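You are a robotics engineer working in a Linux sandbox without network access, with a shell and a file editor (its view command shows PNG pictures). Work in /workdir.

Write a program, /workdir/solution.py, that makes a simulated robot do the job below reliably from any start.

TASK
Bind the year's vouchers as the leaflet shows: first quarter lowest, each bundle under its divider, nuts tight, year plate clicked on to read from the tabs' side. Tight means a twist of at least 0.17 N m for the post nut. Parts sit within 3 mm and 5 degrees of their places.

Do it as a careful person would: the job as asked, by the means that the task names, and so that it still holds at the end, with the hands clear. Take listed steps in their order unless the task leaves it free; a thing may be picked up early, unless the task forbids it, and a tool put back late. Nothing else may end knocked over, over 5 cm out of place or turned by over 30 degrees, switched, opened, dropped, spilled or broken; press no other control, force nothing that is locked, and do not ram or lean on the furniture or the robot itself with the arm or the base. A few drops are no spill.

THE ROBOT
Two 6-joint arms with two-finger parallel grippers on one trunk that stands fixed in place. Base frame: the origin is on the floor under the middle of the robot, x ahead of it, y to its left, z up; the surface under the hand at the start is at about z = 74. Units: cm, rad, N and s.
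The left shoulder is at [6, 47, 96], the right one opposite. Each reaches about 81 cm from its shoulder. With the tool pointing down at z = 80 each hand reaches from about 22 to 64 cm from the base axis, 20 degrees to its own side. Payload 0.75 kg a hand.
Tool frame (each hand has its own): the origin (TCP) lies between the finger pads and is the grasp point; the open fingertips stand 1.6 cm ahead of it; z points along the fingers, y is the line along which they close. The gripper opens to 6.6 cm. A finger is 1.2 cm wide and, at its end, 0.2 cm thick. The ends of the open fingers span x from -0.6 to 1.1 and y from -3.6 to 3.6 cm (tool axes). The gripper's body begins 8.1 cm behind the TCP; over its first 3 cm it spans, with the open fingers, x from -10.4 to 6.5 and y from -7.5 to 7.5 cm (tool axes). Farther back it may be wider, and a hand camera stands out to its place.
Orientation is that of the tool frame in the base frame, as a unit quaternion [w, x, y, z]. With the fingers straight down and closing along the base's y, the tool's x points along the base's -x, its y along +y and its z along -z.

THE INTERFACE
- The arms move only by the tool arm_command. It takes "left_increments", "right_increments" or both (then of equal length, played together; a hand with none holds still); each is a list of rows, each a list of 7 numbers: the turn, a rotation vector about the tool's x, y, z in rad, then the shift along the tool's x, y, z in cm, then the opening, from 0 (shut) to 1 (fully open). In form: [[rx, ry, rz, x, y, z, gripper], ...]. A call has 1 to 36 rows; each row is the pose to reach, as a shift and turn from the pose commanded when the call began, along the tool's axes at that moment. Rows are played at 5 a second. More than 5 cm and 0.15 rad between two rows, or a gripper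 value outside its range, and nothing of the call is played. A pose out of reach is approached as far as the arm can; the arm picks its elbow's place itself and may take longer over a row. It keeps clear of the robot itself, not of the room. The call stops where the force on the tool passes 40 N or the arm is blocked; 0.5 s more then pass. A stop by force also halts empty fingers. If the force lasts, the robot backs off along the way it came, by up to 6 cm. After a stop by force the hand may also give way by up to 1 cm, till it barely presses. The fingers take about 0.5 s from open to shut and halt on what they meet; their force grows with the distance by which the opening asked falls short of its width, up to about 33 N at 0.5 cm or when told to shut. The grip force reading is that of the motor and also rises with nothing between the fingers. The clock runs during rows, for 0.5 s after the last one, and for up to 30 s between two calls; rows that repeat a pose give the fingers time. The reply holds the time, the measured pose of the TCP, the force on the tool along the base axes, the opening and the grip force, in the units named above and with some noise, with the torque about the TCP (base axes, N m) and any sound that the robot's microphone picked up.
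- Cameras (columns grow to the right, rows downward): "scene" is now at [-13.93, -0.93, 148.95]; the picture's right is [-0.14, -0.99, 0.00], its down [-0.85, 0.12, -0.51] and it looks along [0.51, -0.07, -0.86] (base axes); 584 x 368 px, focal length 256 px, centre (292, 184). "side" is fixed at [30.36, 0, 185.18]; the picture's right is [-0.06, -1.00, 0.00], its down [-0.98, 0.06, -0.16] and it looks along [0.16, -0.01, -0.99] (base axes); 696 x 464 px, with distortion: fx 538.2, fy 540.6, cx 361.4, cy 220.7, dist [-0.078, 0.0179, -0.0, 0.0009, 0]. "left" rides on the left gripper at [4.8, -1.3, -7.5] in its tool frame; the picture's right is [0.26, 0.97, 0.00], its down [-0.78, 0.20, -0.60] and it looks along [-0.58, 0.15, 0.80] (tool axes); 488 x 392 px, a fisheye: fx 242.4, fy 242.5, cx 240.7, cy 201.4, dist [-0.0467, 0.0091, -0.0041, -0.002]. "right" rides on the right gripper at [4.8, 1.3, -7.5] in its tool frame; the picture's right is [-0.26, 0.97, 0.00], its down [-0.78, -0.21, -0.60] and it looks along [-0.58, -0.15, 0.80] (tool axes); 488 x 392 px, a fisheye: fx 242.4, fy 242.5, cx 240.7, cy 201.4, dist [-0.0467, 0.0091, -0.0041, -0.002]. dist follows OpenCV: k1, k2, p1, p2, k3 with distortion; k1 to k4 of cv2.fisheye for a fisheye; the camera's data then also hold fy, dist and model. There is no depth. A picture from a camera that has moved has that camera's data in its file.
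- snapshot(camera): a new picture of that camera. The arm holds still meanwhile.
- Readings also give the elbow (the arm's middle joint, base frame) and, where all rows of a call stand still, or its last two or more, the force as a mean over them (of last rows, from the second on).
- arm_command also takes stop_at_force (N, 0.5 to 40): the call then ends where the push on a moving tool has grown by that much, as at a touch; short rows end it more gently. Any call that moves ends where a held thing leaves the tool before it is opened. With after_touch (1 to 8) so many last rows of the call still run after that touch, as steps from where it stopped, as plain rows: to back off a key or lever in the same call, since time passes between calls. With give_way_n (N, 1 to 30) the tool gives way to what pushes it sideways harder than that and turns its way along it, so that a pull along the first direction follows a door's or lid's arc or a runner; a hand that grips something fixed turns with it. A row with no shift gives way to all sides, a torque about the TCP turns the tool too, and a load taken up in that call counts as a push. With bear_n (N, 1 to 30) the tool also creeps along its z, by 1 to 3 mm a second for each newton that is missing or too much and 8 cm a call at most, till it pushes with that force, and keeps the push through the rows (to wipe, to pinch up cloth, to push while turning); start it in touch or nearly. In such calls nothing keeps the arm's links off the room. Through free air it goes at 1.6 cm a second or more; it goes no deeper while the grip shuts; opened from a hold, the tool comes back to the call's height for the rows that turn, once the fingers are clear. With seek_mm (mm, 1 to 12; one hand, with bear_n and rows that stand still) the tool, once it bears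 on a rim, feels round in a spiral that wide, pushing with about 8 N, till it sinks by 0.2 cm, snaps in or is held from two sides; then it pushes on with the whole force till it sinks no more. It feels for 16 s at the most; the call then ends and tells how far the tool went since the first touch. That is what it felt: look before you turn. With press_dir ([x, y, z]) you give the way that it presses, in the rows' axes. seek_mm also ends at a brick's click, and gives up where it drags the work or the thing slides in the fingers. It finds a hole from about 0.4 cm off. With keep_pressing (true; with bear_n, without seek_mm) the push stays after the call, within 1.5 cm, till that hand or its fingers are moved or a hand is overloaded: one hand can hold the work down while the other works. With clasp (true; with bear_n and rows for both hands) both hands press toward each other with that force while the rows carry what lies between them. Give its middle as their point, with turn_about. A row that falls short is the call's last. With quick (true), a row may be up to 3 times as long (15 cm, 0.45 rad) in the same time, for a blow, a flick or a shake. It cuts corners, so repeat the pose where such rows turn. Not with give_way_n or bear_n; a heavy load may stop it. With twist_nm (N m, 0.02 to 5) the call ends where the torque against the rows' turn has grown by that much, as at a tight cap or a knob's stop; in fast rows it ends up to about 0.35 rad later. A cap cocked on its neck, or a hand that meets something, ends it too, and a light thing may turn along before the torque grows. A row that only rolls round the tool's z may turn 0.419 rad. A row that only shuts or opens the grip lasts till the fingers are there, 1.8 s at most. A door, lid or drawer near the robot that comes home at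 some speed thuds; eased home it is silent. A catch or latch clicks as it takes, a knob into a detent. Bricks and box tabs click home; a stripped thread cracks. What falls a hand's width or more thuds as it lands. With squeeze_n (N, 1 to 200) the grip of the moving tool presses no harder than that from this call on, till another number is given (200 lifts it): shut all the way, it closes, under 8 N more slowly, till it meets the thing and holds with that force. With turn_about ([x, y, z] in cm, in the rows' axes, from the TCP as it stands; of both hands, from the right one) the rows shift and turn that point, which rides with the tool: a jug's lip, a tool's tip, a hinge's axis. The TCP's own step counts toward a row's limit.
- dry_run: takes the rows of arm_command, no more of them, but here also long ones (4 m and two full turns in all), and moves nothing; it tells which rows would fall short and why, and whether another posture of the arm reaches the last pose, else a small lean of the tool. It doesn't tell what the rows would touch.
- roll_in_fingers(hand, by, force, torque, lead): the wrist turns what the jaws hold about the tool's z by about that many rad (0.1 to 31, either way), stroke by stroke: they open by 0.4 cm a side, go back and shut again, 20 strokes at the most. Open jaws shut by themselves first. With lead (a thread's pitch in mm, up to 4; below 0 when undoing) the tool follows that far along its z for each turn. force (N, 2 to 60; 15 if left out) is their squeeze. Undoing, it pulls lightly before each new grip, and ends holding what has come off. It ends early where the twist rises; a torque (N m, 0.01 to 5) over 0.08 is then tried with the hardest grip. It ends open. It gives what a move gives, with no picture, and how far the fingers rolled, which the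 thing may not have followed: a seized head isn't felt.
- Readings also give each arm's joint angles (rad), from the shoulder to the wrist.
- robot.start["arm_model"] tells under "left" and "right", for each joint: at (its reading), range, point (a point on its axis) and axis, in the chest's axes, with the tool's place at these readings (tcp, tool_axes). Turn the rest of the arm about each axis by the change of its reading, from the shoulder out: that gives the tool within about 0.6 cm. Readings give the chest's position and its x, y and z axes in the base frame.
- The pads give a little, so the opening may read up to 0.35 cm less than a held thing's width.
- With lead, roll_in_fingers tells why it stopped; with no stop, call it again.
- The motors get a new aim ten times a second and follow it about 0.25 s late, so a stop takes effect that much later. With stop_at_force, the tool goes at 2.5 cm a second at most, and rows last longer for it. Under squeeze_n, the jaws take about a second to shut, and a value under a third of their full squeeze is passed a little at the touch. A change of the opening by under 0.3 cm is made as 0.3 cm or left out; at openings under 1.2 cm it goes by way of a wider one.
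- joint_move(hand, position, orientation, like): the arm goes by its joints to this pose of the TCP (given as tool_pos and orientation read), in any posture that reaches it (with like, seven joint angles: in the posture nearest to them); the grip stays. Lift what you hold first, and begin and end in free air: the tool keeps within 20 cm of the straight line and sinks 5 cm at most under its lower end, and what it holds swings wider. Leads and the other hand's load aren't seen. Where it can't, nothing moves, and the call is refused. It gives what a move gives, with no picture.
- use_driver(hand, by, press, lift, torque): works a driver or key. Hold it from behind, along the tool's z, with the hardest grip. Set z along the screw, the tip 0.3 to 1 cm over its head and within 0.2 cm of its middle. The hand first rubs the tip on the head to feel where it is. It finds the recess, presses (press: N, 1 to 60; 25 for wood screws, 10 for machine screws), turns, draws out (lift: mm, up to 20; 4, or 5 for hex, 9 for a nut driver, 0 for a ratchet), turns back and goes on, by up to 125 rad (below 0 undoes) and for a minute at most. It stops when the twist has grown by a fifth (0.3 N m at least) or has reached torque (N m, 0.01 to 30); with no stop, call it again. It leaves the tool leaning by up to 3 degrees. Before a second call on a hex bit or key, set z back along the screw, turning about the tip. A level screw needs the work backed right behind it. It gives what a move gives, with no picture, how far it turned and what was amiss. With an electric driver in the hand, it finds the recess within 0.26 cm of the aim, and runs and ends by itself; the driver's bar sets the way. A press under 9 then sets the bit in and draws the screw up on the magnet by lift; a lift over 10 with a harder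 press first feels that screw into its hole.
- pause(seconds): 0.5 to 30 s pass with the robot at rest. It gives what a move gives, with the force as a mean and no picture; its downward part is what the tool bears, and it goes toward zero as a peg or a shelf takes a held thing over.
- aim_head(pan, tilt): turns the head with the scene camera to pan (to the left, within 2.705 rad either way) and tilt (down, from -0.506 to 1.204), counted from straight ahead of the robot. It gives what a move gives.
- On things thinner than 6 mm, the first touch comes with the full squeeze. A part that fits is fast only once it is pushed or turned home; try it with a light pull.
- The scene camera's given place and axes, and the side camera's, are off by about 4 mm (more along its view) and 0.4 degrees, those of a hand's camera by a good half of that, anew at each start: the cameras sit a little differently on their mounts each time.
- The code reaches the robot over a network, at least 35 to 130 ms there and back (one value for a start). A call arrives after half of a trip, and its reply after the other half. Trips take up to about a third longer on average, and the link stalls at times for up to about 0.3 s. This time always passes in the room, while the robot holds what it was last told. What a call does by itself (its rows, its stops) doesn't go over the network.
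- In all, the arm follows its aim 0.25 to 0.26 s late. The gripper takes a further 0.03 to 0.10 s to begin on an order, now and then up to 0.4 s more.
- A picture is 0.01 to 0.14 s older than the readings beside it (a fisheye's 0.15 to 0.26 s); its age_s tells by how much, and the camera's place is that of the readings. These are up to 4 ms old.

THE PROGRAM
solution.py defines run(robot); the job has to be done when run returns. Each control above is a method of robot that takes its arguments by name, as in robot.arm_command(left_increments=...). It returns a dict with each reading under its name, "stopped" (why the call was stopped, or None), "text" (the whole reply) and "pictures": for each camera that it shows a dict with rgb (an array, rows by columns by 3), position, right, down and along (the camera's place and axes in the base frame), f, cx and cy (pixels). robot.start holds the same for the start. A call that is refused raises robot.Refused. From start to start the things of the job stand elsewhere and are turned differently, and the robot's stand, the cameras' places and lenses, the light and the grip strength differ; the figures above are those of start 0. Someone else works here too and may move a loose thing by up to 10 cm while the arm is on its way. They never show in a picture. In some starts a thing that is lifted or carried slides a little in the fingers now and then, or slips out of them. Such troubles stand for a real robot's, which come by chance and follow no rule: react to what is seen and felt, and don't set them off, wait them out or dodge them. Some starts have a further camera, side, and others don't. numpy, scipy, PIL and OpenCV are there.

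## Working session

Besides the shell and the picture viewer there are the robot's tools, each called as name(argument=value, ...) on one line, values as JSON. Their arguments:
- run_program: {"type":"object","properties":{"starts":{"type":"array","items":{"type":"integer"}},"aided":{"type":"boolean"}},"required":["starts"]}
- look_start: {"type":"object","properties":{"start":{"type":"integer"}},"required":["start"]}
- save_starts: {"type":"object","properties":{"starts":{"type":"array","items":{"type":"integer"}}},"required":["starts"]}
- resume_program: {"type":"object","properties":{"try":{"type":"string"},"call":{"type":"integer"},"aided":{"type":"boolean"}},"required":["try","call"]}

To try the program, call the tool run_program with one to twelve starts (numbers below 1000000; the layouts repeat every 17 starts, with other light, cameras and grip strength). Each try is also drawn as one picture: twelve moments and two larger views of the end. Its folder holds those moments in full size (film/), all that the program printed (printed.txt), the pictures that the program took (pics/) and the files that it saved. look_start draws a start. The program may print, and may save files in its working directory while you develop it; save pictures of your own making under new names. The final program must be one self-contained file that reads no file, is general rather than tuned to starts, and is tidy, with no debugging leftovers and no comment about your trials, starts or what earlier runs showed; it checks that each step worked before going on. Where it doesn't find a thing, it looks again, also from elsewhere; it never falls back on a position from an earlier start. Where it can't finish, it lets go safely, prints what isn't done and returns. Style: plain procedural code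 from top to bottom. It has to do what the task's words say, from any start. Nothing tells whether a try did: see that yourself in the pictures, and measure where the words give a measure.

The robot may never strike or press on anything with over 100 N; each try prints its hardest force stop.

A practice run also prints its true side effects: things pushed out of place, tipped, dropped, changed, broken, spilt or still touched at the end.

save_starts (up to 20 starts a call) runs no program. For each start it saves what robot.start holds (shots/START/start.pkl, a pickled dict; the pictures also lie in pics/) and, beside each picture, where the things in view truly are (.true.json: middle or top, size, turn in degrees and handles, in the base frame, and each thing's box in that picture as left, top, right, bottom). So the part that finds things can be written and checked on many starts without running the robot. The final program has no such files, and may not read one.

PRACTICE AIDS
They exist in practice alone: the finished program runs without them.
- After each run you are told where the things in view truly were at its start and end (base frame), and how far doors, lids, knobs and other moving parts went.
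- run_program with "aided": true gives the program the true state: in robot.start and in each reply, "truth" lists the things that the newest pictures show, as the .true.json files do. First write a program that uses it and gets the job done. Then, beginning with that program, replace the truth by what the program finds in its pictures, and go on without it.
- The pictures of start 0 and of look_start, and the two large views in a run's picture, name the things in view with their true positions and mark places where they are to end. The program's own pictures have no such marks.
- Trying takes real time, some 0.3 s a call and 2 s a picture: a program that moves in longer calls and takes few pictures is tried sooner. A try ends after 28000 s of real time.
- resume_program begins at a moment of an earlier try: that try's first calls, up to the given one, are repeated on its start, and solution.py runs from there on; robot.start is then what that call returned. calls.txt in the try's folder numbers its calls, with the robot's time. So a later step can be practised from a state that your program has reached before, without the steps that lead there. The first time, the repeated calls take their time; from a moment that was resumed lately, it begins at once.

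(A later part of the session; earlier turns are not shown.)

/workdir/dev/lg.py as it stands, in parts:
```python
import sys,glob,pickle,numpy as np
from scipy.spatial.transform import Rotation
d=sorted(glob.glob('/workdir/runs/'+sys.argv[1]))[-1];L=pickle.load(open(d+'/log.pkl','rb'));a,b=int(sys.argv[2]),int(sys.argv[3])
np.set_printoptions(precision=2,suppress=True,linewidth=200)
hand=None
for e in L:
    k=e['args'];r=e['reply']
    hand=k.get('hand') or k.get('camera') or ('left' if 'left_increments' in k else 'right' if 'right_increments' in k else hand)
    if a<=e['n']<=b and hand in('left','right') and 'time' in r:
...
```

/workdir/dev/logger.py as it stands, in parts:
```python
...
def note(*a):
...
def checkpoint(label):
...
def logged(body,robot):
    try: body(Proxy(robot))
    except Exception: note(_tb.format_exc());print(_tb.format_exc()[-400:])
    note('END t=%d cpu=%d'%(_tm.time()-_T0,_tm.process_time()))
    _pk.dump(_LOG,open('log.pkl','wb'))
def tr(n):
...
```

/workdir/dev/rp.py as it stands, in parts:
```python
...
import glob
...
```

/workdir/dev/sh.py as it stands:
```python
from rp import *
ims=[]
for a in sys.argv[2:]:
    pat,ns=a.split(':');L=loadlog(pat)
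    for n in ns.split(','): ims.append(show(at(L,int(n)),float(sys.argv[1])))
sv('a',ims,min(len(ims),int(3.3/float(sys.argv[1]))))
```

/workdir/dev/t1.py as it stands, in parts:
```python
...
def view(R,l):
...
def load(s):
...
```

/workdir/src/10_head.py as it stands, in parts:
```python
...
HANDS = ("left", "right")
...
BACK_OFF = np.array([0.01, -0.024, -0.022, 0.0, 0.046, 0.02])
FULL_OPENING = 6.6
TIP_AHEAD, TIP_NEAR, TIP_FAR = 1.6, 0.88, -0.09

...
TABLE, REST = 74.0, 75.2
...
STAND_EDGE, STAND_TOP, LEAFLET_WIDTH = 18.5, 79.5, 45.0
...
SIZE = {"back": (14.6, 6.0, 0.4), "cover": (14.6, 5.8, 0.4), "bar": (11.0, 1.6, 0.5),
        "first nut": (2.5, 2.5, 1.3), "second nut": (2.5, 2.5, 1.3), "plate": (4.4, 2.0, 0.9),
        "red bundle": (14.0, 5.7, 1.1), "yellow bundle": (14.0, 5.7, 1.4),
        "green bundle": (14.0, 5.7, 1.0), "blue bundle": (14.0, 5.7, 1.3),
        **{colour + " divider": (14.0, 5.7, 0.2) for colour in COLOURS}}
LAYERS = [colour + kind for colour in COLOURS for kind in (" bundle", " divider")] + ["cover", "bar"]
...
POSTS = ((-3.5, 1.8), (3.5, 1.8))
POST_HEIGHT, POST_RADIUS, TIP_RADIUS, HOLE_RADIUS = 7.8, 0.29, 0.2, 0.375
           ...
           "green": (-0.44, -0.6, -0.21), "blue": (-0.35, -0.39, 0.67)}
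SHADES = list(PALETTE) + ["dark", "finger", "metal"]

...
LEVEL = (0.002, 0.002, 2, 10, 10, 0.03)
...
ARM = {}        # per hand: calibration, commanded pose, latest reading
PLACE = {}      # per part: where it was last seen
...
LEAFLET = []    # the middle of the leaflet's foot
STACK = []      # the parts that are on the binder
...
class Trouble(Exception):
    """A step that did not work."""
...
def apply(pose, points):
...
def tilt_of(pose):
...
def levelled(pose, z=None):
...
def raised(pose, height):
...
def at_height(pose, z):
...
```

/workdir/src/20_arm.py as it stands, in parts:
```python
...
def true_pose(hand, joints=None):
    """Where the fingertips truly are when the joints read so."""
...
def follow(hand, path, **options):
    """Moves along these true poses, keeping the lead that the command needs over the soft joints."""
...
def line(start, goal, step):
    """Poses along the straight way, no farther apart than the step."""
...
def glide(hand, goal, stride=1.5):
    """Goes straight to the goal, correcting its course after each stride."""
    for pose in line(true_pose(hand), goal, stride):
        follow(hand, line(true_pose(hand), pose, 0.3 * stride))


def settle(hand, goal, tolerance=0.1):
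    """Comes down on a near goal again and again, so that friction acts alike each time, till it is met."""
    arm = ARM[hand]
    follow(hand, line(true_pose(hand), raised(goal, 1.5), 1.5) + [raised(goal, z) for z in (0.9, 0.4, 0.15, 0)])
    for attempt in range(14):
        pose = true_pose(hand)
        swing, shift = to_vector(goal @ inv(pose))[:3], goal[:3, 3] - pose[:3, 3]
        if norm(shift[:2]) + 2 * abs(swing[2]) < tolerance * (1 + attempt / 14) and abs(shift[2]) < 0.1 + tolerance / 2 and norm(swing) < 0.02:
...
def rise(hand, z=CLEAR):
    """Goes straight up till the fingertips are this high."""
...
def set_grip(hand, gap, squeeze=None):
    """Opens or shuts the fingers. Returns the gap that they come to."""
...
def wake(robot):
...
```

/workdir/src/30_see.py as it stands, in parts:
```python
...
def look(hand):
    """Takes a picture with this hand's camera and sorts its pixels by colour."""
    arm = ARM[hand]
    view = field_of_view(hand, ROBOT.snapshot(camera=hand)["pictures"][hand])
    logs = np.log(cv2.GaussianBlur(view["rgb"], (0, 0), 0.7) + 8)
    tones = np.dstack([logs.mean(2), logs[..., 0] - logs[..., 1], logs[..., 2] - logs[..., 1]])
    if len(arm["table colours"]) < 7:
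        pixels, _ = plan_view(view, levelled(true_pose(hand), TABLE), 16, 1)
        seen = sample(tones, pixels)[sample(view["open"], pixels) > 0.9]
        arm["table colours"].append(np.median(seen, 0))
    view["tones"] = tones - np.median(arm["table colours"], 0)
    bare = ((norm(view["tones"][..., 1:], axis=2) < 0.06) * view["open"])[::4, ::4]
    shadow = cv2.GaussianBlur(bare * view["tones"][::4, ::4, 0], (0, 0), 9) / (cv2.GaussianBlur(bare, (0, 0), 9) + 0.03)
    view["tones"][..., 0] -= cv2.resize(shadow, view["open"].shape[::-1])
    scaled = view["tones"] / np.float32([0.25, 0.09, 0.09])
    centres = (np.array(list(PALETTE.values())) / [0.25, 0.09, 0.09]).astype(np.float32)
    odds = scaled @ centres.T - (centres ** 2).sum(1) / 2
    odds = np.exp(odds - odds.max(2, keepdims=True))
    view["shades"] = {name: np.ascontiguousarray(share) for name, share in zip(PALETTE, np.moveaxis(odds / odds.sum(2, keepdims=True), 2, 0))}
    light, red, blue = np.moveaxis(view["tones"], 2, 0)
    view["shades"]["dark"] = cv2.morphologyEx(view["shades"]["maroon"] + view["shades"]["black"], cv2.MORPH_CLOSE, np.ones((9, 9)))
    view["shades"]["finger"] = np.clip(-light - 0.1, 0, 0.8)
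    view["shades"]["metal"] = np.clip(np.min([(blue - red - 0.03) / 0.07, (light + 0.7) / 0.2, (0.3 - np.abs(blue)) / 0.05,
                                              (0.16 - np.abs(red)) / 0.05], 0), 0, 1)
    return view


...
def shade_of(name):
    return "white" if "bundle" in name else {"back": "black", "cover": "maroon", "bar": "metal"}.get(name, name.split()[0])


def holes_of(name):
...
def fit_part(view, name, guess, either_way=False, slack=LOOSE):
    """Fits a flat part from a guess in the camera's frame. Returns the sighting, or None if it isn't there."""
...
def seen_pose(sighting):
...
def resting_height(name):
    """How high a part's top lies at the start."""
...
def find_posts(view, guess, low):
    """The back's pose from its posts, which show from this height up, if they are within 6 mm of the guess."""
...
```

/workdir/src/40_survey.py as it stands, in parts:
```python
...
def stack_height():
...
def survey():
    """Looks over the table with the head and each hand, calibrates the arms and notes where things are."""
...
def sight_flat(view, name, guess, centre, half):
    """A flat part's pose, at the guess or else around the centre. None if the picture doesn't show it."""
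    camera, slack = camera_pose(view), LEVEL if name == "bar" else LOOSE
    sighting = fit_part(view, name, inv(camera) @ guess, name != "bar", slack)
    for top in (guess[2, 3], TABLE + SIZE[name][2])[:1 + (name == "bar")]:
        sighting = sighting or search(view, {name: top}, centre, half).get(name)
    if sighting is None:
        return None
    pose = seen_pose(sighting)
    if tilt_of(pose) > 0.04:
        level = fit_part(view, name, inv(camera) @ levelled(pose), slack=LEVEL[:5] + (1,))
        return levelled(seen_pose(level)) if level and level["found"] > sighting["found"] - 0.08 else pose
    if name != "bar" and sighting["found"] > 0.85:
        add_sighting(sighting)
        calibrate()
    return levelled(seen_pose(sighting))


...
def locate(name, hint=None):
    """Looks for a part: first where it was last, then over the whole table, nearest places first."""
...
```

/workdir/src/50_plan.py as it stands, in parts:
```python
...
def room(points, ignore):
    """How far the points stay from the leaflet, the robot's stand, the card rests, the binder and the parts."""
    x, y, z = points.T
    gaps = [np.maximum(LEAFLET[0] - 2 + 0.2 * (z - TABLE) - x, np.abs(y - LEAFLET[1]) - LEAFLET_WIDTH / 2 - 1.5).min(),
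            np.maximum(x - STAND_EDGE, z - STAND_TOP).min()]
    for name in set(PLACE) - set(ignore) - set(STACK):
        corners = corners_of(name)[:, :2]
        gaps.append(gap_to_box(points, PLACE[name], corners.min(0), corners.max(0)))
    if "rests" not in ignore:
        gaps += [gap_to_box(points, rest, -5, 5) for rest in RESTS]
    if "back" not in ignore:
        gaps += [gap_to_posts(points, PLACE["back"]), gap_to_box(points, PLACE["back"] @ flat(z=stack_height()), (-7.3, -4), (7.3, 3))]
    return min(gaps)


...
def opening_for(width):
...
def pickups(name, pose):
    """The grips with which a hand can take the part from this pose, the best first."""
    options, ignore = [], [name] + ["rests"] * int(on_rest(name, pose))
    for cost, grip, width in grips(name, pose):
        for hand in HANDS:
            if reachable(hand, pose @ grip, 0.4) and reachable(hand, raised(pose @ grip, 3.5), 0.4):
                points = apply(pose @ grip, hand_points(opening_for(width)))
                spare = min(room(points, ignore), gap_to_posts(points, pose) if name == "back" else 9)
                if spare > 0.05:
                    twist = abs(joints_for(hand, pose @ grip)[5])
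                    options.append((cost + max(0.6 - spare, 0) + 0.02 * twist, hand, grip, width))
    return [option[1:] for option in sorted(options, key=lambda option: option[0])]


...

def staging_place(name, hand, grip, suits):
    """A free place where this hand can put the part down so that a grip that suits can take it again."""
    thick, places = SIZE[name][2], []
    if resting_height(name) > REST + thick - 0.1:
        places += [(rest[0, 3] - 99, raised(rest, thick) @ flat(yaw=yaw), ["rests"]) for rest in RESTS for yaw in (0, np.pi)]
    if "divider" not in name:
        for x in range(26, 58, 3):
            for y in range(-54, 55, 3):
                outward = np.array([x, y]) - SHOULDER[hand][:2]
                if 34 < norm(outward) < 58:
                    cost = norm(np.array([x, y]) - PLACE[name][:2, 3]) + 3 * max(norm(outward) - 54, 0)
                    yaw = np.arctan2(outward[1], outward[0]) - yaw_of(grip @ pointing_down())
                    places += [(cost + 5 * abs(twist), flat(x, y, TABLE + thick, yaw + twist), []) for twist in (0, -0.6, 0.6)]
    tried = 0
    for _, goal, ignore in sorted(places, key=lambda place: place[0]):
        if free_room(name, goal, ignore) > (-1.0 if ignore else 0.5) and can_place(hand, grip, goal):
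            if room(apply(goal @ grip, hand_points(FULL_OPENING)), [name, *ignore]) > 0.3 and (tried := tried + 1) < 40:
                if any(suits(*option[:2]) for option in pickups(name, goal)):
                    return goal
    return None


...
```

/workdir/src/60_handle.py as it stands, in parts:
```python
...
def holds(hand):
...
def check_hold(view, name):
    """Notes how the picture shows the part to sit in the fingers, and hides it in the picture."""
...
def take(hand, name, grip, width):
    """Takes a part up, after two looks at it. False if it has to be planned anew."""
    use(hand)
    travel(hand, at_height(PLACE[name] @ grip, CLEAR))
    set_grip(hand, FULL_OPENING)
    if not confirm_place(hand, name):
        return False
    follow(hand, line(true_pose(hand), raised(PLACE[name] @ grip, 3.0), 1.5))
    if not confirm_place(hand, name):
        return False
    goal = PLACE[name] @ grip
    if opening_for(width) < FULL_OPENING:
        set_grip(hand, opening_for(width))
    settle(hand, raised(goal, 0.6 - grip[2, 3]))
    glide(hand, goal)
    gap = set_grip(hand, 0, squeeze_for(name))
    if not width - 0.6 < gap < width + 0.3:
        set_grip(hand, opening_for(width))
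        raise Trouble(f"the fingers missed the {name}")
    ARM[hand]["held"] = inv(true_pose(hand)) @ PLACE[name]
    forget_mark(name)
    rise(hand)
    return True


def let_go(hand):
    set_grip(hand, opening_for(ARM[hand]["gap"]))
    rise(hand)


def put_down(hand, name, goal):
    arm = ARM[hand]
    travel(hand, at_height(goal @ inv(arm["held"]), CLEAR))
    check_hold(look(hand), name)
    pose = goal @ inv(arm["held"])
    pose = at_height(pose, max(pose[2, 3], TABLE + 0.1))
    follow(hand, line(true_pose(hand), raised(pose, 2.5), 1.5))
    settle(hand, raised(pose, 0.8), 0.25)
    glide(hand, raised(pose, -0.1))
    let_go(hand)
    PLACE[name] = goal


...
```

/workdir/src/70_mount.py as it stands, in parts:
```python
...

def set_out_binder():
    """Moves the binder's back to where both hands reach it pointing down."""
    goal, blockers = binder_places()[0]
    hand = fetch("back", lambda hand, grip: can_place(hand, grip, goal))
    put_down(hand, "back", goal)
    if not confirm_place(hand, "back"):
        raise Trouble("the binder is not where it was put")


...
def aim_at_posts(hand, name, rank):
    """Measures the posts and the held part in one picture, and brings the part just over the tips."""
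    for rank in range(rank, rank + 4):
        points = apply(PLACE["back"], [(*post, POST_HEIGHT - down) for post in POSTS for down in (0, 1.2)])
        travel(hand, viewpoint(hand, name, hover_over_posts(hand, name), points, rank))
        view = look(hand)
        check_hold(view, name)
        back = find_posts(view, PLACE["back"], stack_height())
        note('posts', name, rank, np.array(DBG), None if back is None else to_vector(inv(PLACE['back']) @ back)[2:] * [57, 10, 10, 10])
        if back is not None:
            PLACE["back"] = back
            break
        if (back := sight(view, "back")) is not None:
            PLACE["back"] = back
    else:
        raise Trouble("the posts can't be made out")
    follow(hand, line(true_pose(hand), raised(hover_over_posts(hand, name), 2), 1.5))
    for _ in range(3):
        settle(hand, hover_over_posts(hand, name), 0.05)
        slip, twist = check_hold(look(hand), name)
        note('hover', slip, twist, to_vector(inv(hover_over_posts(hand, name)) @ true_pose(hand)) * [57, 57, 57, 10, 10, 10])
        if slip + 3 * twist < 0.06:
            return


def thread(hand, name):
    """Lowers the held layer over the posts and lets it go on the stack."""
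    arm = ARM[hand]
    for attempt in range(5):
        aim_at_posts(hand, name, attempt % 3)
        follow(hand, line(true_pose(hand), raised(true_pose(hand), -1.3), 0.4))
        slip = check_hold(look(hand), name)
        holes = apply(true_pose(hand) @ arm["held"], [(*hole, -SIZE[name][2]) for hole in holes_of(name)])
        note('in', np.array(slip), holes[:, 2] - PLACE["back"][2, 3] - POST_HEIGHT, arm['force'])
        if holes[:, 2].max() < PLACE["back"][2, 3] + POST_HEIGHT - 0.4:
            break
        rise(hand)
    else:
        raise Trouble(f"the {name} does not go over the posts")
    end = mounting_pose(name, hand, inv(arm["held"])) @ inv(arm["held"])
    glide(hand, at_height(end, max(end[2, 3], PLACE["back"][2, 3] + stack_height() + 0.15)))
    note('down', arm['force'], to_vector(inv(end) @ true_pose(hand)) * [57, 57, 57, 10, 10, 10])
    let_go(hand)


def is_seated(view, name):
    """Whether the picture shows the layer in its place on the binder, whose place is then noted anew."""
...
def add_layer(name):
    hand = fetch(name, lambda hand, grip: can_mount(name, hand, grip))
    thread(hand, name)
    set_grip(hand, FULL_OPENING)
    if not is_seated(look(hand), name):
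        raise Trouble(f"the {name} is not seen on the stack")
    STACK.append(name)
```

View /workdir/pics/a.png

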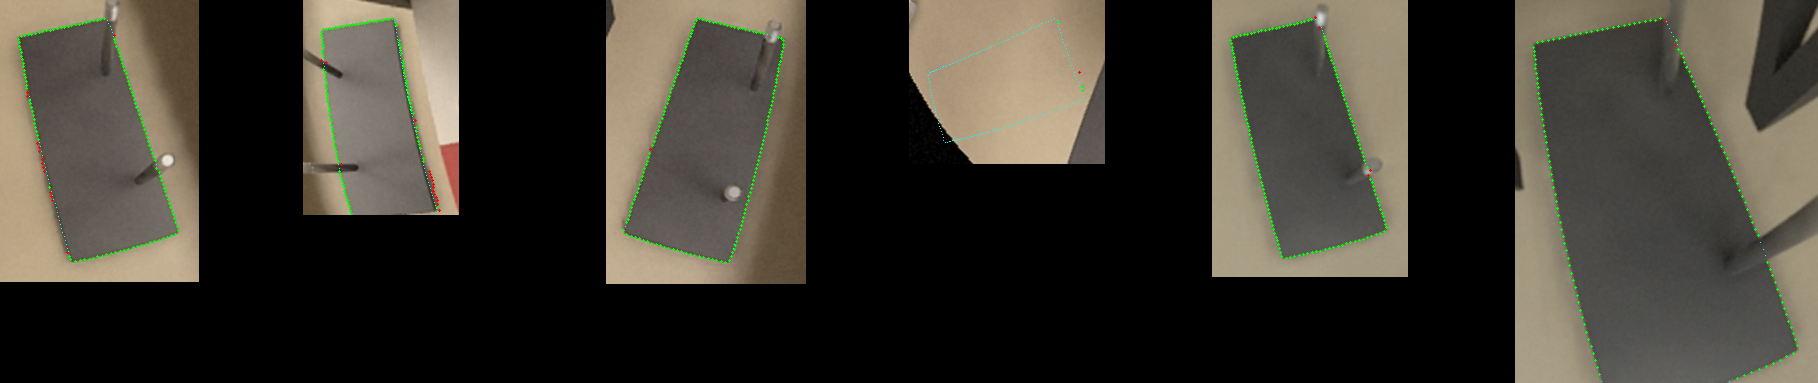

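```bash
cd /workdir; python3 - <<'E'
def sub(p,a,b,n=1):
    s=open(p).read();assert a in s,(p,a);open(p,'w').write(s.replace(a,b))
sub('src/10_head.py','["dark", "finger", "metal"]','["dark", "finger", "metal", "grey"]')
sub('src/30_see.py','''(0.16 - np.abs(red)) / 0.05], 0), 0, 1)
''','''(0.16 - np.abs(red)) / 0.05], 0), 0, 1)
    view["shades"]["grey"] = np.maximum(view["shades"]["black"], view["shades"]["metal"] * (light < -0.15))
''')
sub('src/30_see.py','{"back": "black", "cover"','{"back": "grey", "cover"')
sub('src/40_survey.py','''    if tilt_of(pose) > 0.04:
        level = fit_part(view, name, inv(camera) @ levelled(pose), slack=LEVEL[:5] + (1,))
        return levelled(seen_pose(level)) if level and level["found"] > sighting["found"] - 0.08 else pose
''','''    if tilt_of(pose) > 0.04:
        level = fit_part(view, name, inv(camera) @ levelled(pose, guess[2, 3]), slack=LEVEL[:5] + (0.3,))
        return levelled(seen_pose(level)) if level and level["found"] > sighting["found"] - (0.3 if name == "back" else 0.08) else pose
''')
sub('src/50_plan.py','''            np.maximum(x - STAND_EDGE, z - STAND_TOP).min()]''','''            np.maximum(x - STAND_EDGE, z - STAND_TOP).min()]''')
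sub('src/50_plan.py','''                if spare > 0.05:''','''                if spare > 0.05 and points[:, 2].min() > TABLE - 0.25:''')
sub('src/20_arm.py','''        follow(hand, line(true_pose(hand), pose, 0.3 * stride))
''','''        follow(hand, line(true_pose(hand), pose, 0.3 * stride))


def lower(hand, goal):
    """Glides down to the goal, and on till friction has let the hand come as low or something bears it."""
    glide(hand, goal)
    for _ in range(3):
        if true_pose(hand)[2, 3] > goal[2, 3] + 0.12 and ARM[hand]["force"][2] < 5:
            follow(hand, line(true_pose(hand), goal, 0.2))
''')
sub('src/60_handle.py','''    glide(hand, goal)
    gap =''','''    lower(hand, goal)
    gap =''')
sub('src/60_handle.py','glide(hand, raised(pose, -0.1))','lower(hand, pose)')
sub('src/70_mount.py','''[(*post, POST_HEIGHT - down) for post in POSTS for down in (0, 1.2)]''','''[(*post, z) for post in POSTS for z in np.linspace(max(stack_height(), 3), POST_HEIGHT, 4)]''')
sub('src/70_mount.py','find_posts(view, PLACE["back"], stack_height())','find_posts(view, levelled(PLACE["back"]), stack_height())')
s=open('src/70_mount.py').read()
old=s[s.index('def thread('):s.index('    end = mounting_pose')]
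new='''def goes_over_posts(hand, name):
    """Feels down from the hover. True if both holes sink well below the tips, without a push."""
    arm = ARM[hand]
    for step in (1.3, 0.6):
        follow(hand, line(true_pose(hand), raised(true_pose(hand), -step), 0.4))
        slip = check_hold(look(hand), name)
        holes = apply(true_pose(hand) @ arm["held"], [(*hole, -SIZE[name][2]) for hole in holes_of(name)])
        depth = PLACE["back"][2, 3] + POST_HEIGHT - holes[:, 2].max() - GIVE * max(arm["force"][2], 0)
        note('in', np.array(slip), holes[:, 2] - PLACE["back"][2, 3] - POST_HEIGHT, arm['force'], depth)
        if depth > 0.55 or arm["force"][2] > 8 or slip[0] + 3 * slip[1] > 0.25:
            break
    return depth > 0.55


def thread(hand, name):
    """Lowers the held layer over the posts and lets it go on the stack."""
    arm = ARM[hand]
    for attempt in range(5):
        aim_at_posts(hand, name, attempt % 3)
        if goes_over_posts(hand, name):
            break
        rise(hand)
    else:
        raise Trouble(f"the {name} does not go over the posts")
'''
sub('src/70_mount.py',old,new)
sub('src/70_mount.py','''    glide(hand, at_height(end,''','''    lower(hand, at_height(end,''')
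sub('src/10_head.py','FULL_OPENING = 6.6\n','GIVE = 0.03     # how far an arm bends unread, for each newton that it presses\nFULL_OPENING = 6.6\n')
sub('src/70_mount.py','''        raise Trouble(f"the {name} is not seen on the stack")
    STACK.append(name)
''','''        raise Trouble(f"the {name} is not seen on the stack")
''')
sub('src/70_mount.py','def set_out_binder():','def set_out_binder(name):')
sub('src/50_plan.py','''def staging_place(name, hand, grip, suits):
    """A free place where this hand can put the part down so that a grip that suits can take it again."""''','''def staging_place(name, hand, grip, suits=lambda hand, grip: True):
    """A free place where this hand can put the part down so that a grip that suits can take it again."""''')
E
cat > src/80_run.py <<'E'

# ---------------------------------------------------------------- the whole job

def free_hands(name):
    """Puts down what a hand still holds, opens the fingers and lifts them clear."""
    for hand in HANDS:
        arm = ARM[hand]
        if arm["opening"] == 0 and "held" in arm:
            last = true_pose(hand) @ arm["held"]
            PLACE[name] = levelled(last, resting_height(name))
            if holds(hand):
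                rise(hand)
                if (place := staging_place(name, hand, inv(arm["held"]))) is not None:
                    put_down(hand, name, place)
        arm.pop("held", None)
        let_go(hand)


def recover(name):
    """Clears up after a step that failed. True if the part has come to its place after all."""
    free_hands(name)
    if name != "back" and norm((PLACE[name] - PLACE["back"])[:2, 3]) < 14:
        locate("back")
        hand = "left" if PLACE["back"][1, 3] > 0 else "right"
        if is_seated(look(hand), name):
            return True
    locate(name)
    return False


def carry_out(step, name):
    for _ in range(6):
        try:
            return step(name)
        except Trouble as trouble:
            note('RECOVER', trouble)
            if recover(name):
                return
    raise Trouble(f"the {name} could not be put in its place")
E
cat > dev/exp5.py <<'E'
def body(robot):
    wake(robot)
    survey();note(LEAFLET,[n for n in SIZE if n not in PLACE]);checkpoint('survey')
    carry_out(set_out_binder,'back');checkpoint('binder')
    for name in LAYERS:
        carry_out(add_layer,name);STACK.append(name);note(tr(name),tr('back'));checkpoint(name)
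def run(robot): logged(body,robot)
E
python3 - <<'E'
p='/workdir/src/60_handle.py';s=open(p).read()
s=s.replace('''def let_go(hand):
    set_grip(hand, opening_for(ARM[hand]["gap"]))
''','''def let_go(hand):
    set_grip(hand, opening_for(ARM[hand]["gap"]))
    ARM[hand].pop("held", None)
''');open(p,'w').write(s)
p='/workdir/src/80_run.py';s=open(p).read()
s=s.replace('''        arm.pop("held", None)
''','').replace('if arm["opening"] == 0 and "held" in arm:','if "held" in arm:');open(p,'w').write(s)
p='/workdir/dev/logger.py';s=open(p).read()
s=s.replace("print(_tb.format_exc()[-400:])","print(_tb.format_exc()[-120:])");open(p,'w').write(s)
E
python3 build.py dev/logger.py dev/exp5.py; python3 -c "import ast;ast.parse(open('solution.py').read())"
```

```text
(no output)
```

run_program(starts=[2,9,16], aided=true)

```text
start 2: the program ran to its end; ended at 275 s after 121 calls; force stops 0; side effects: none; picture: runs/014_start2/film.png
truly, at the start (base frame, cm): binder back middle [43.3, 7.8, 78.1], turned 46.0 degrees; red voucher bundle middle [40.1, -32.7, 74.5], turned -159.0 degrees; first quarter divider middle [42.5, 36.2, 75.3], turned 178.0 degrees; yellow voucher bundle middle [44.1, -8.9, 74.7], turned -24.0 degrees; second quarter divider middle [65.0, 24.5, 75.3], turned 179.0 degrees; green voucher bundle middle [60.8, -3.3, 74.5], turned 17.0 degrees; third quarter divider middle [42.2, 26.0, 75.3], turned 178.0 degrees; blue voucher bundle middle [63.4, 8.1, 74.6], turned 169.0 degrees; fourth quarter divider middle [42.8, 46.4, 75.3], turned 178.0 degrees; binder cover middle [65.2, 33.9, 75.6], turned 179.0 degrees; clamp bar middle [65.3, 41.1, 75.4], turned 179.0 degrees; post nut middle [68.3, -21.7, 74.6], turned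 -167.0 degrees; post nut middle [45.3, -20.8, 74.6], turned 55.0 degrees; year plate middle [60.8, -35.7, 74.4], turned -126.0 degrees; long card rest middle [42.5, 35.6, 74.6], turned -92.0 degrees; short card rest middle [65.1, 30.9, 74.6], turned -91.0 degrees
truly, at the end (base frame, cm): binder back middle [27.1, -1.5, 78.1], turned 90.0 degrees; red voucher bundle middle [27.1, -1.6, 75.0], turned 89.0 degrees; first quarter divider middle [31.3, -0.8, 75.2], turned 89.0 degrees; yellow voucher bundle middle [44.1, -8.9, 74.7], turned -24.0 degrees; second quarter divider middle [65.0, 24.5, 75.3], turned 179.0 degrees; green voucher bundle middle [60.8, -3.3, 74.5], turned 17.0 degrees; third quarter divider middle [42.2, 26.0, 75.3], turned 178.0 degrees; blue voucher bundle middle [63.4, 8.1, 74.6], turned 169.0 degrees; fourth quarter divider middle [42.8, 46.4, 75.3], turned 178.0 degrees; binder cover middle [65.2, 33.9, 75.6], turned 179.0 degrees; clamp bar middle [65.3, 41.1, 75.4], turned 179.0 degrees; post nut middle [68.3, -21.7, 74.6], turned -167.0 degrees; post nut middle [45.3, -20.8, 74.6], turned 55.0 degrees; year plate middle [60.8, -35.7, 74.4], turned -126.0 degrees; long card rest middle [42.5, 35.6, 74.6], turned -92.0 degrees; short card rest middle [65.1, 30.9, 74.6], turned -91.0 degrees
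eck_hold
    raise Trouble(f"the {name} has left the fingers")
<run_path>.Trouble: the red divider has left the fingers

start 9: the program ran to its end; ended at 1120 s after 518 calls; force stops 0; side effects: ledger bar is still touched; picture: runs/014_start9/film.png
truly, at the start (base frame, cm): binder back middle [42.2, -10.1, 78.1], turned 169.0 degrees; red voucher bundle middle [45.6, -44.3, 74.5], turned -3.0 degrees; first quarter divider middle [45.5, 14.0, 75.3], turned 168.0 degrees; yellow voucher bundle middle [59.9, -18.0, 74.7], turned 1.0 degrees; second quarter divider middle [64.6, 7.4, 75.3], turned -179.0 degrees; green voucher bundle middle [62.4, -45.6, 74.5], turned -165.0 degrees; third quarter divider middle [43.4, 4.0, 75.3], turned 168.0 degrees; blue voucher bundle middle [42.5, -32.2, 74.6], turned -1.0 degrees; fourth quarter divider middle [47.7, 24.0, 75.3], turned 168.0 degrees; binder cover middle [64.4, 16.8, 75.6], turned -179.0 degrees; clamp bar middle [64.3, 24.0, 75.4], turned -179.0 degrees; post nut middle [77.1, -45.7, 74.6], turned 158.0 degrees; post nut middle [57.0, -26.0, 74.6], turned -161.0 degrees; year plate middle [66.6, -55.8, 74.4], turned -160.0 degrees; long card rest middle [45.4, 13.5, 74.6], turned -102.0 degrees; short card rest middle [64.5, 13.8, 74.6], turned -89.0 degrees
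truly, at the end (base frame, cm): binder back middle [27.7, -1.6, 78.1], turned 91.0 degrees; red voucher bundle middle [27.7, -1.6, 75.0], turned 91.0 degrees; first quarter divider middle [28.3, -1.6, 75.7], turned 91.0 degrees; yellow voucher bundle middle [27.7, -1.7, 76.5], turned 91.0 degrees; second quarter divider middle [28.2, -1.7, 77.3], turned 91.0 degrees; green voucher bundle middle [27.6, -1.7, 77.9], turned 91.0 degrees; third quarter divider middle [28.2, -1.7, 78.5], turned 91.0 degrees; blue voucher bundle middle [27.6, -1.7, 79.2], turned 91.0 degrees; fourth quarter divider middle [28.2, -1.6, 80.0], turned 91.0 degrees; binder cover middle [27.6, -1.7, 80.5], turned 91.0 degrees; clamp bar middle [42.8, 3.2, 88.1], turned 167.0 degrees; post nut middle [77.1, -45.7, 74.6], turned 158.0 degrees; post nut middle [57.0, -26.0, 74.6], turned -161.0 degrees; year plate middle [66.6, -55.8, 74.4], turned -160.0 degrees; long card rest middle [45.4, 13.5, 74.6], turned -102.0 degrees; short card rest middle [64.8, 13.7, 74.6], turned -89.0 degrees
 {name} does not sit in the fingers as it should")
<run_path>.Trouble: the bar does not sit in the fingers as it should

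start 16: the program ran to its end; ended at 361 s after 165 calls; force stops 0; side effects: none; picture: runs/014_start16/film.png
truly, at the start (base frame, cm): binder back middle [40.4, -8.9, 78.1], turned 163.0 degrees; red voucher bundle middle [35.3, -43.3, 74.5], turned -86.0 degrees; first quarter divider middle [39.8, 22.4, 75.3], turned 171.0 degrees; yellow voucher bundle middle [49.6, -22.9, 74.7], turned -144.0 degrees; second quarter divider middle [67.4, 18.9, 75.3], turned -176.0 degrees; green voucher bundle middle [65.7, -17.8, 74.5], turned -49.0 degrees; third quarter divider middle [38.2, 12.3, 75.3], turned 171.0 degrees; blue voucher bundle middle [58.3, -2.3, 74.6], turned -178.0 degrees; fourth quarter divider middle [41.5, 32.5, 75.3], turned 171.0 degrees; binder cover middle [66.7, 28.3, 75.6], turned -176.0 degrees; clamp bar middle [66.1, 35.5, 75.4], turned -176.0 degrees; post nut middle [50.1, -45.9, 74.6], turned 61.0 degrees; post nut middle [28.1, -13.7, 74.6], turned 127.0 degrees; year plate middle [54.3, -34.5, 74.4], turned -98.0 degrees; long card rest middle [39.8, 21.8, 74.6], turned -99.0 degrees; short card rest middle [66.9, 25.3, 74.6], turned -86.0 degrees
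truly, at the end (base frame, cm): binder back middle [28.9, -3.0, 78.1], turned 91.0 degrees; red voucher bundle middle [27.6, -49.1, 74.5], turned -86.0 degrees; first quarter divider middle [39.8, 22.4, 75.3], turned 171.0 degrees; yellow voucher bundle middle [49.6, -22.9, 74.7], turned -144.0 degrees; second quarter divider middle [67.4, 18.9, 75.3], turned -176.0 degrees; green voucher bundle middle [65.7, -17.8, 74.5], turned -49.0 degrees; third quarter divider middle [38.2, 12.3, 75.3], turned 171.0 degrees; blue voucher bundle middle [58.3, -2.3, 74.6], turned -178.0 degrees; fourth quarter divider middle [41.5, 32.5, 75.3], turned 171.0 degrees; binder cover middle [66.7, 28.3, 75.6], turned -176.0 degrees; clamp bar middle [66.1, 35.5, 75.4], turned -176.0 degrees; post nut middle [50.1, -45.9, 74.6], turned 61.0 degrees; post nut middle [28.1, -13.7, 74.6], turned 127.0 degrees; year plate middle [54.3, -34.5, 74.4], turned -98.0 degrees; long card rest middle [39.8, 21.8, 74.6], turned -99.0 degrees
e Trouble(f"the {name} could not be put in its place")
<run_path>.Trouble: the red bundle could not be put in its place
```

```bash
cd /workdir; cat > dev/nt.sh <<'E'
#!/bin/bash
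# nt.sh pattern [from-call]
for d in /workdir/runs/$1; do echo "== $(basename $d)"; grep '^\[' $d/notes.txt | awk -v a=${2:-0} '{n=substr($1,2)+0; if(n>=a)print}' | grep -v "${3:-XXXX}" | sed 's/np.float64//g; s/  */ /g; s/\[ /[/g; s/the right arm was stopped: //; s/the left arm was stopped: //; s/; the commanded pose is now the measured one//' | cut -c1-150; done
E
chmod +x dev/nt.sh; dev/nt.sh '014_start2' 36; dev/nt.sh '014_start16' 36;  dev/nt.sh '014_start9' 58 'hover\|CHECK\|(\['
```

```text
== 014_start2
[48] take left back lean 0.00 off -0.4 True 5.97 [42.84 7.87 74.48 45.94 0. ]
[56] put_down left back [26.5 -1.5 74.4 90. 0. ]
[57] CHECKPOINT binder t=119
[69] take right red bundle lean 0.00 off -0.4 True 5.63 [39.83 -32.67 75.14 -158.99 0. ]
[71] posts red bundle 0 [0.78 0.76 0.89 0.99] [0.01 1.22 -0.37 -0.08]
[81] hover 0.007 0.001 [0.16 0.41 -0. -0.06 0.64 -0.69]
[83] in [0. 0.] [-0.8 -0.72] [-0.2 1.3 0.5] 0.706
[89] down [-1.3 -1.3 4.3] [-0.07 0.01 0.22 0.09 0.45 -0.42]
[94] seated red bundle [0. 0. -0.37 0.13 -0.4 0.14]
[94] ([27.1, -1.6, 75.0], 89.0, 0) ([27.1, -1.5, 78.1], 90.0, 0)
[94] CHECKPOINT red bundle t=179
[109] take left red divider lean 0.00 off -0.4 True 5.64 [41.75 35.78 75.4 178.41 0. ]
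[111] posts red divider 0 [0.75 0.75 0.93 1. ] [0.37 -1.06 -0.09 -0.24]
[116] STOPPED arm_command stopped in row 10 (left hand): the held thing left the tool
[116] RECOVER stopped in row 10 (left hand): the held thing left the tool
[121] put_down TROUBLE the red divider has left the fingers
[121] Traceback (most recent call last):
[121] END t=232 cpu=17
== 014_start16
[47] take right back lean 0.00 off -0.4 True 5.97 [40.75 -9.23 74.4 162.51 0. ]
[55] put_down right back [29.5 -3. 74.4 90. 0. ]
[56] CHECKPOINT binder t=115
[61] take right red bundle lean 0.30 off 0.4 False 6.6 [27.68 -49.38 75.07 -86.45 0. ]
[71] locate red bundle [27.66 -49.41 75.13 -86.57 0. ]
[71] take right red bundle lean 0.72 off 3.2 False 6.6 [27.66 -49.41 75.13 -86.57 0. ]
[79] locate red bundle [27.66 -49.41 75.11 -86.64 0. ]
[79] take right red bundle lean 0.72 off 3.2 False 6.6 [27.66 -49.41 75.11 -86.64 0. ]
[87] locate red bundle [27.69 -49.38 75.12 -86.59 0. ]
[87] take right red bundle lean 0.72 off 3.2 False 6.6 [27.69 -49.38 75.12 -86.59 0. ]
[95] locate red bundle [27.68 -49.35 75.1 -86.59 0. ]
[95] take right red bundle lean 0.72 off 3.2 False 6.6 [27.68 -49.35 75.1 -86.59 0. ]
[103] locate red bundle [27.7 -49.34 75.09 -86.59 0. ]
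[103] take right red bundle lean 0.72 off 3.2 False 6.6 [27.7 -49.34 75.09 -86.59 0. ]
[111] locate red bundle [27.71 -49.32 75.09 -86.55 0. ]
[111] take right red bundle lean 0.72 off 3.2 False 6.6 [27.71 -49.32 75.09 -86.55 0. ]
[119] locate red bundle [27.71 -49.34 75.1 -86.57 0. ]
[119] take right red bundle lean 0.72 off 3.2 False 6.6 [27.71 -49.34 75.1 -86.57 0. ]
[127] locate red bundle [27.69 -49.34 75.09 -86.51 0. ]
[127] take right red bundle lean 0.72 off 3.2 False 6.6 [27.69 -49.34 75.09 -86.51 0. ]
[135] locate red bundle [27.73 -49.3 75.07 -86.6 0. ]
[135] take right red bundle lean 0.72 off 3.2 False 6.6 [27.73 -49.3 75.07 -86.6 0. ]
[135] RECOVER the red bundle can't be taken
[140] locate red bundle [27.71 -49.3 75.07 -86.59 0. ]
[140] RECOVER the red bundle can't be taken
[145] locate red bundle [27.73 -49.3 75.06 -86.57 0. ]
[145] RECOVER the red bundle can't be taken
[150] locate red bundle [27.72 -49.29 75.07 -86.55 0. ]
[150] RECOVER the red bundle can't be taken
[155] locate red bundle [27.71 -49.3 75.06 -86.62 0. ]
[155] RECOVER the red bundle can't be taken
[160] locate red bundle [27.73 -49.31 75.05 -86.62 0. ]
[160] RECOVER the red bundle can't be taken
[165] locate red bundle [27.74 -49.31 75.06 -86.54 0. ]
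[165] Traceback (most recent call last):
[165] END t=269 cpu=24
== 014_start9
[63] put_down right back [28. -1.5 74.4 90. 0. ]
[76] take right red bundle lean 0.00 off 0.4 True 5.61 [45.87 -44.38 75.07 -3.19 0. ]
[78] posts red bundle 0 [0.78 0.77 0.95 1. ] [-0.04 -2.43 -0.15 0.2 ]
[109] in [0.01 0. ] [-0.96 -0.97] [-0.7 -0.7 0.1] 0.959
[115] down [0.2 0.3 0.3] [0.23 -0.24 -0.17 -0.63 -1.4 -0.42]
[120] seated red bundle [0. 0. 0.38 0.37 -1.28 0.64]
[135] take left red divider lean 0.00 off -0.4 True 5.65 [45.58 13.57 75.43 167.64 0. ]
[137] posts red divider 0 [0.63 0.59 0.75 1. ] [-0.07 1.88 -0.2 -0.02]
[144] in [0.01 0. ] [-0.93 -0.98] [0. -0.4 1.8] 0.877
[148] down [-3.1 7.2 8.4] [-0.19 0.05 -0.23 -0.52 -0.49 -11.82]
[153] seated red divider [0. 0. 0.46 1.62 0.88 2.34]
[175] take right yellow bundle lean 0.15 off 0.4 True 5.63 [60.18 -17.97 75.47 0.98 0. ]
[177] posts yellow bundle 0 [0.75 0.75 0.88 1. ] [-0.16 -3.46 -0.82 -0.21]
[191] in [0. 0.] [-0.79 -0.77] [0.7 0.5 1. ] 0.742
[195] down [-1.4 0.5 10.4] [-0.06 -0.28 -0.41 -2.16 0.58 -3.72]
[200] seated yellow bundle [0. 0. 0.42 -1.82 0.42 1.09]
[214] take TROUBLE the fingers missed the yellow divider
[214] RECOVER the fingers missed the yellow divider
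[221] locate yellow divider [63.9 8.12 75.43 -179.11 0. ]
[234] take left yellow divider lean 0.45 off 5.5 True 5.63 [63.96 8.07 75.46 -179.14 0. ]
[244] put_down left yellow divider [45.58 13.61 75.4 167.66 0. ]
[254] take left yellow divider lean 0.00 off 0.7 True 5.65 [45.38 13.33 75.42 167.24 0. ]
[256] posts yellow divider 0 [0.69 0.69 0.84 1. ] [-0.28 2.37 -0.35 -0.01]
[269] in [0.01 0.01] [-1.02 -1.05] [0.1 -0.6 1.1] 0.983
[272] down [-2.7 7.7 5.6] [0.28 0.31 -0.48 1.34 -0.59 -4.01]
[277] seated yellow divider [0. 0. 0.74 0.95 0.42 1.33]
[292] take right green bundle lean 0.00 off -0.4 True 5.61 [62.64 -45.64 75.04 -165.39 0. ]
[295] posts green bundle 0 [0.59 0.58 0.64 1. ] [0.25 -0.72 0.86 -0.5 ]
[312] in [0. 0.] [-0.77 -0.72] [0.7 -0.5 1.2] 0.684
[316] down [-1.6 -2.6 6.3] [-0.08 0.15 0.03 0.11 0.7 -0.44]
[321] seated green bundle [0. 0. -0.84 -0.89 0.48 1.14]
[337] take left green divider lean 0.00 off -1.5 True 5.65 [43.42 3.59 75.42 167.57 0. ]
[339] posts green divider 0 [0.63 0.54 0.64 1. ] [0.25 1.01 -1.78 0.01]
[348] in [0.18 0.06] [-0.06 -0.05] [-0.5 1.5 7.1] -0.167
[352] posts green divider 1 [0.63 0.56 0.76 1. ] [-0.3 -0.27 -0.21 -0.14]
[364] in [0.12 0.04] [-0.5 -0.54] [0.1 -1.1 0.8] 0.476
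[366] in [0.03 0.01] [-1.07 -1.07] [-0.2 -1.8 5.3] 0.907
[368] down [0.4 -0.4 8.4] [0.05 0.08 0.31 0.01 1.23 -12.89]
[373] seated green divider [0. 0. 0.9 -0.68 0.19 1.44]
[388] take right blue bundle lean 0.00 off 0.4 True 5.63 [42.71 -32.26 75.28 -0.72 0. ]
[390] posts blue bundle 0 [0.64 0.61 0.87 1. ] [-0.88 -0.79 0.17 -0. ]
[404] in [0. 0.] [-0.74 -0.7 ] [-0.5 -0.2 1.3] 0.666
[406] down [-3.7 -6.5 16.2] [0.07 -0.37 -0.21 -3.09 -0.14 -0.47]
[411] seated blue bundle [0. 0. 0.18 -0.31 0.88 1.18]
[423] take left blue divider lean 0.00 off -0.4 True 5.63 [47.82 23.52 75.38 167.63 0. ]
[425] posts blue divider 0 [0.65 0.59 0.7 1. ] [-0.63 1.59 -0.26 0.28]
[440] in [0.01 0.03] [-0.78 -1. ] [1.4 -1. 1.6] 0.735
[441] down [-2.1 5.3 2.7] [0.08 -0.14 -0.45 1.33 0.4 -7.94]
[446] seated blue divider [0. 0. 0.67 0.71 -1.38 0.16]
[459] take left cover lean 0.45 off -0.4 True 5.7 [64.83 16.84 75.67 -178.51 0. ]
[461] posts cover 0 [0.69 0.62 0.84 1. ] [-0.13 0.1 -0.18 -0.17]
[492] in [0.01 0. ] [-0.82 -0.82] [0.5 -0.2 1.8] 0.767
[493] down [-2. 8.4 15.9] [-0.05 -0.75 -0.39 -5.9 0.98 -7.74]
[498] seated cover [0. 0. -0.62 -0.69 0.24 0.57]
[514] take left bar lean 0.15 off -0.6 True 1.52 [64.64 24.07 75.75 1.56 0. ]
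[516] RECOVER the bar does not sit in the fingers as it should
[518] put_down TROUBLE the bar does not sit in the fingers as it should
[518] Traceback (most recent call last):
[518] END t=1117 cpu=27
```

```bash
cd /workdir/dev; python3 lg.py 014_start2 106 118 | cut -c1-190; ./nt.sh 014_start9 78 | grep hover | cut -c1-90 | head -24; python3 - <<'E'
import pickle
st=pickle.load(open('/workdir/shots/0/start.pkl','rb'))
print([j['range'] for j in st['arm_model']['left']['joints']] if 'joints' in st['arm_model']['left'] else st['arm_model']['left'])
E
python3 sh.py 1 014_start2:111,121 014_start9:516,518,461,339
```

```text
106 l arm_comm lower/glide/follow 5 [-0.02  0.04  1.12  1.  ]  t240 [42.76 35.02 76.37] F [-0.2  1.1  1.6] gap 6.6 0.1 
107 l arm_comm take/set_grip 6 [-0.  0. -0.  0.] {'squeeze_n': 10} t242 [42.75 35.03 76.33] F [-1.7  1.3  5.1] gap 5.64 7.8 
108 l arm_comm take/rise/follow 14 [ -0.55   0.33 -11.26   0.  ]  t246 [42.31 35.31 86.37] F [ 0.  -0.2 -2.8] gap 5.64 8.0 
109 l arm_comm take/rise/follow 4 [-0.02  0.06 -1.2   0.  ]  t247 [42.21 35.36 87.66] F [-0.4  0.2 -4.1] gap 5.64 8.0 
110 l arm_comm aim_at_posts/travel/follow 27 [  7.84 -40.61  -5.06   0.  ]  t253 [32.81 -4.91 91.89] F [-3.8  8.2 -1.4] gap 5.64 7.8 
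112 l arm_comm thread/aim_at_posts/follow 8 [ 2.14 -6.67  5.56  0.  ]  t255 [26.44 -2.84 84.59] F [ 3.2 -8.2 -0.3] gap 5.64 8.0 
113 l arm_comm aim_at_posts/settle/follow 7 [-0.15  0.05  0.79  0.  ]  t257 [26.48 -3.17 84.61] F [ 2.5 -4.1 -0.5] gap 5.64 7.4 
114 l arm_comm thread/aim_at_posts/settle 10 [ 0.24 -0.02  0.79  0.  ]  t260 [26.72 -2.92 84.33] F [ 1.5 -2.   1.5] gap 5.64 7.8 
115 l arm_comm thread/aim_at_posts/settle 10 [-0.05 -0.23  0.5   0.  ]  t262 [26.47 -3.03 84.06] F [-0.5  0.8  1.2] gap 5.64 8.1 
116 l arm_comm thread/aim_at_posts/settle 10 [0.03 0.02 0.16 0.  ]  t265 [26.44 -2.98 83.82] F [-0.9  2.3  1.1] gap 4.81 0.0 stopped in row 10 (left hand): the held thing left the tool; the 
117 l arm_comm free_hands/rise/follow 6 [-0.04  0.25 -3.79  0.  ]  t267 [26.37 -2.63 86.42] F [ 1.2 -2.3 -1.7] gap 2.18 0.1 
118 l arm_comm free_hands/rise/follow 4 [ 0.01  0.07 -1.18  0.  ]  t268 [26.4  -2.75 87.79] F [ 1.2 -5.9 -0.6] gap 0.05 0.1 
[91] hover 0.009 0.018 [-1.19 0.54 -0.17 0.65 -0.09 0.53]
[107] hover 0.002 0.002 [-0.2 0.07 0.03 0.83 -0.48 -0.19]
[142] hover 0.013 0.002 [-0.21 -0.42 0.17 0.23 -0.32 0.98]
[189] hover 0.003 0.005 [-0.29 -0.08 -0.04 -0.46 0.1 -0.39]
[267] hover 0.012 0.003 [-0.37 -0.17 0.2 -0.68 0.09 0.23]
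[310] hover 0.014 0.003 [0.33 0.11 -0.31 -0.18 0.45 -0.96]
[346] hover 0.011 0.002 [-0.02 -0.07 0.09 -0.5 0.25 -0.64]
[362] hover 0.02 0.005 [-0.04 0.16 -0.13 0.3 -0.04 1.03]
[402] hover 0.01 0.011 [-0.59 -0.01 0.23 -0.49 0.13 -0.07]
[438] hover 0.008 0.003 [-0.16 0.09 0.46 -0.43 0.08 0.71]
[474] hover 0.12 0.012 [0.7 -0.03 -0.06 0.23 -0.18 -1.52]
[486] hover 0.118 0.012 [-0.65 -0.03 0.35 -0.6 -0.33 0.98]
[490] hover 0.005 0.001 [0.11 0. 0.07 -0.14 -0.16 -0.14]
{'at': [0.91577, 0.33301, 0.0, 1.22801, 0.00244, 1.59628, 0.91124], 'range': [[-3.05433, 3.05433], [-1.81514, 1.22173], [0.0, 0.0], [0.03491, 3.10669], [-3.05433, 3.05433], [-1.8326, 2.19911], [-3.05433, 3.05433]], 'point': [[6.0, 47.0, -4.81], [6.0, 47.0, 0.0], [6.0, 47.0, 0.0], [15.4, 34.76, 26.41], [27.59, 18.9, 26.6], [33.68, 10.97, 26.7], [33.56, 11.09, 16.23]], 'axis': [[0.0, 0.0, -1.0], [0.793, 0.6092, 0.0], [0.0, 0.0, 0.0], [0.793, 0.6092, 0.0], [-0.6092, 0.793, -0.0098], [0.793, 0.6092, -0.0024], [0.0116, -0.011, 0.9999]], 'slides': [False, False, False, False, False, False, False], 'tcp': [33.46, 11.19, 6.73], 'tool_axes': [[-0.9999, 0.0038, 0.0108], [0.0039, 0.9999, 0.011], [-0.0108, 0.011, -0.9999]]}
```

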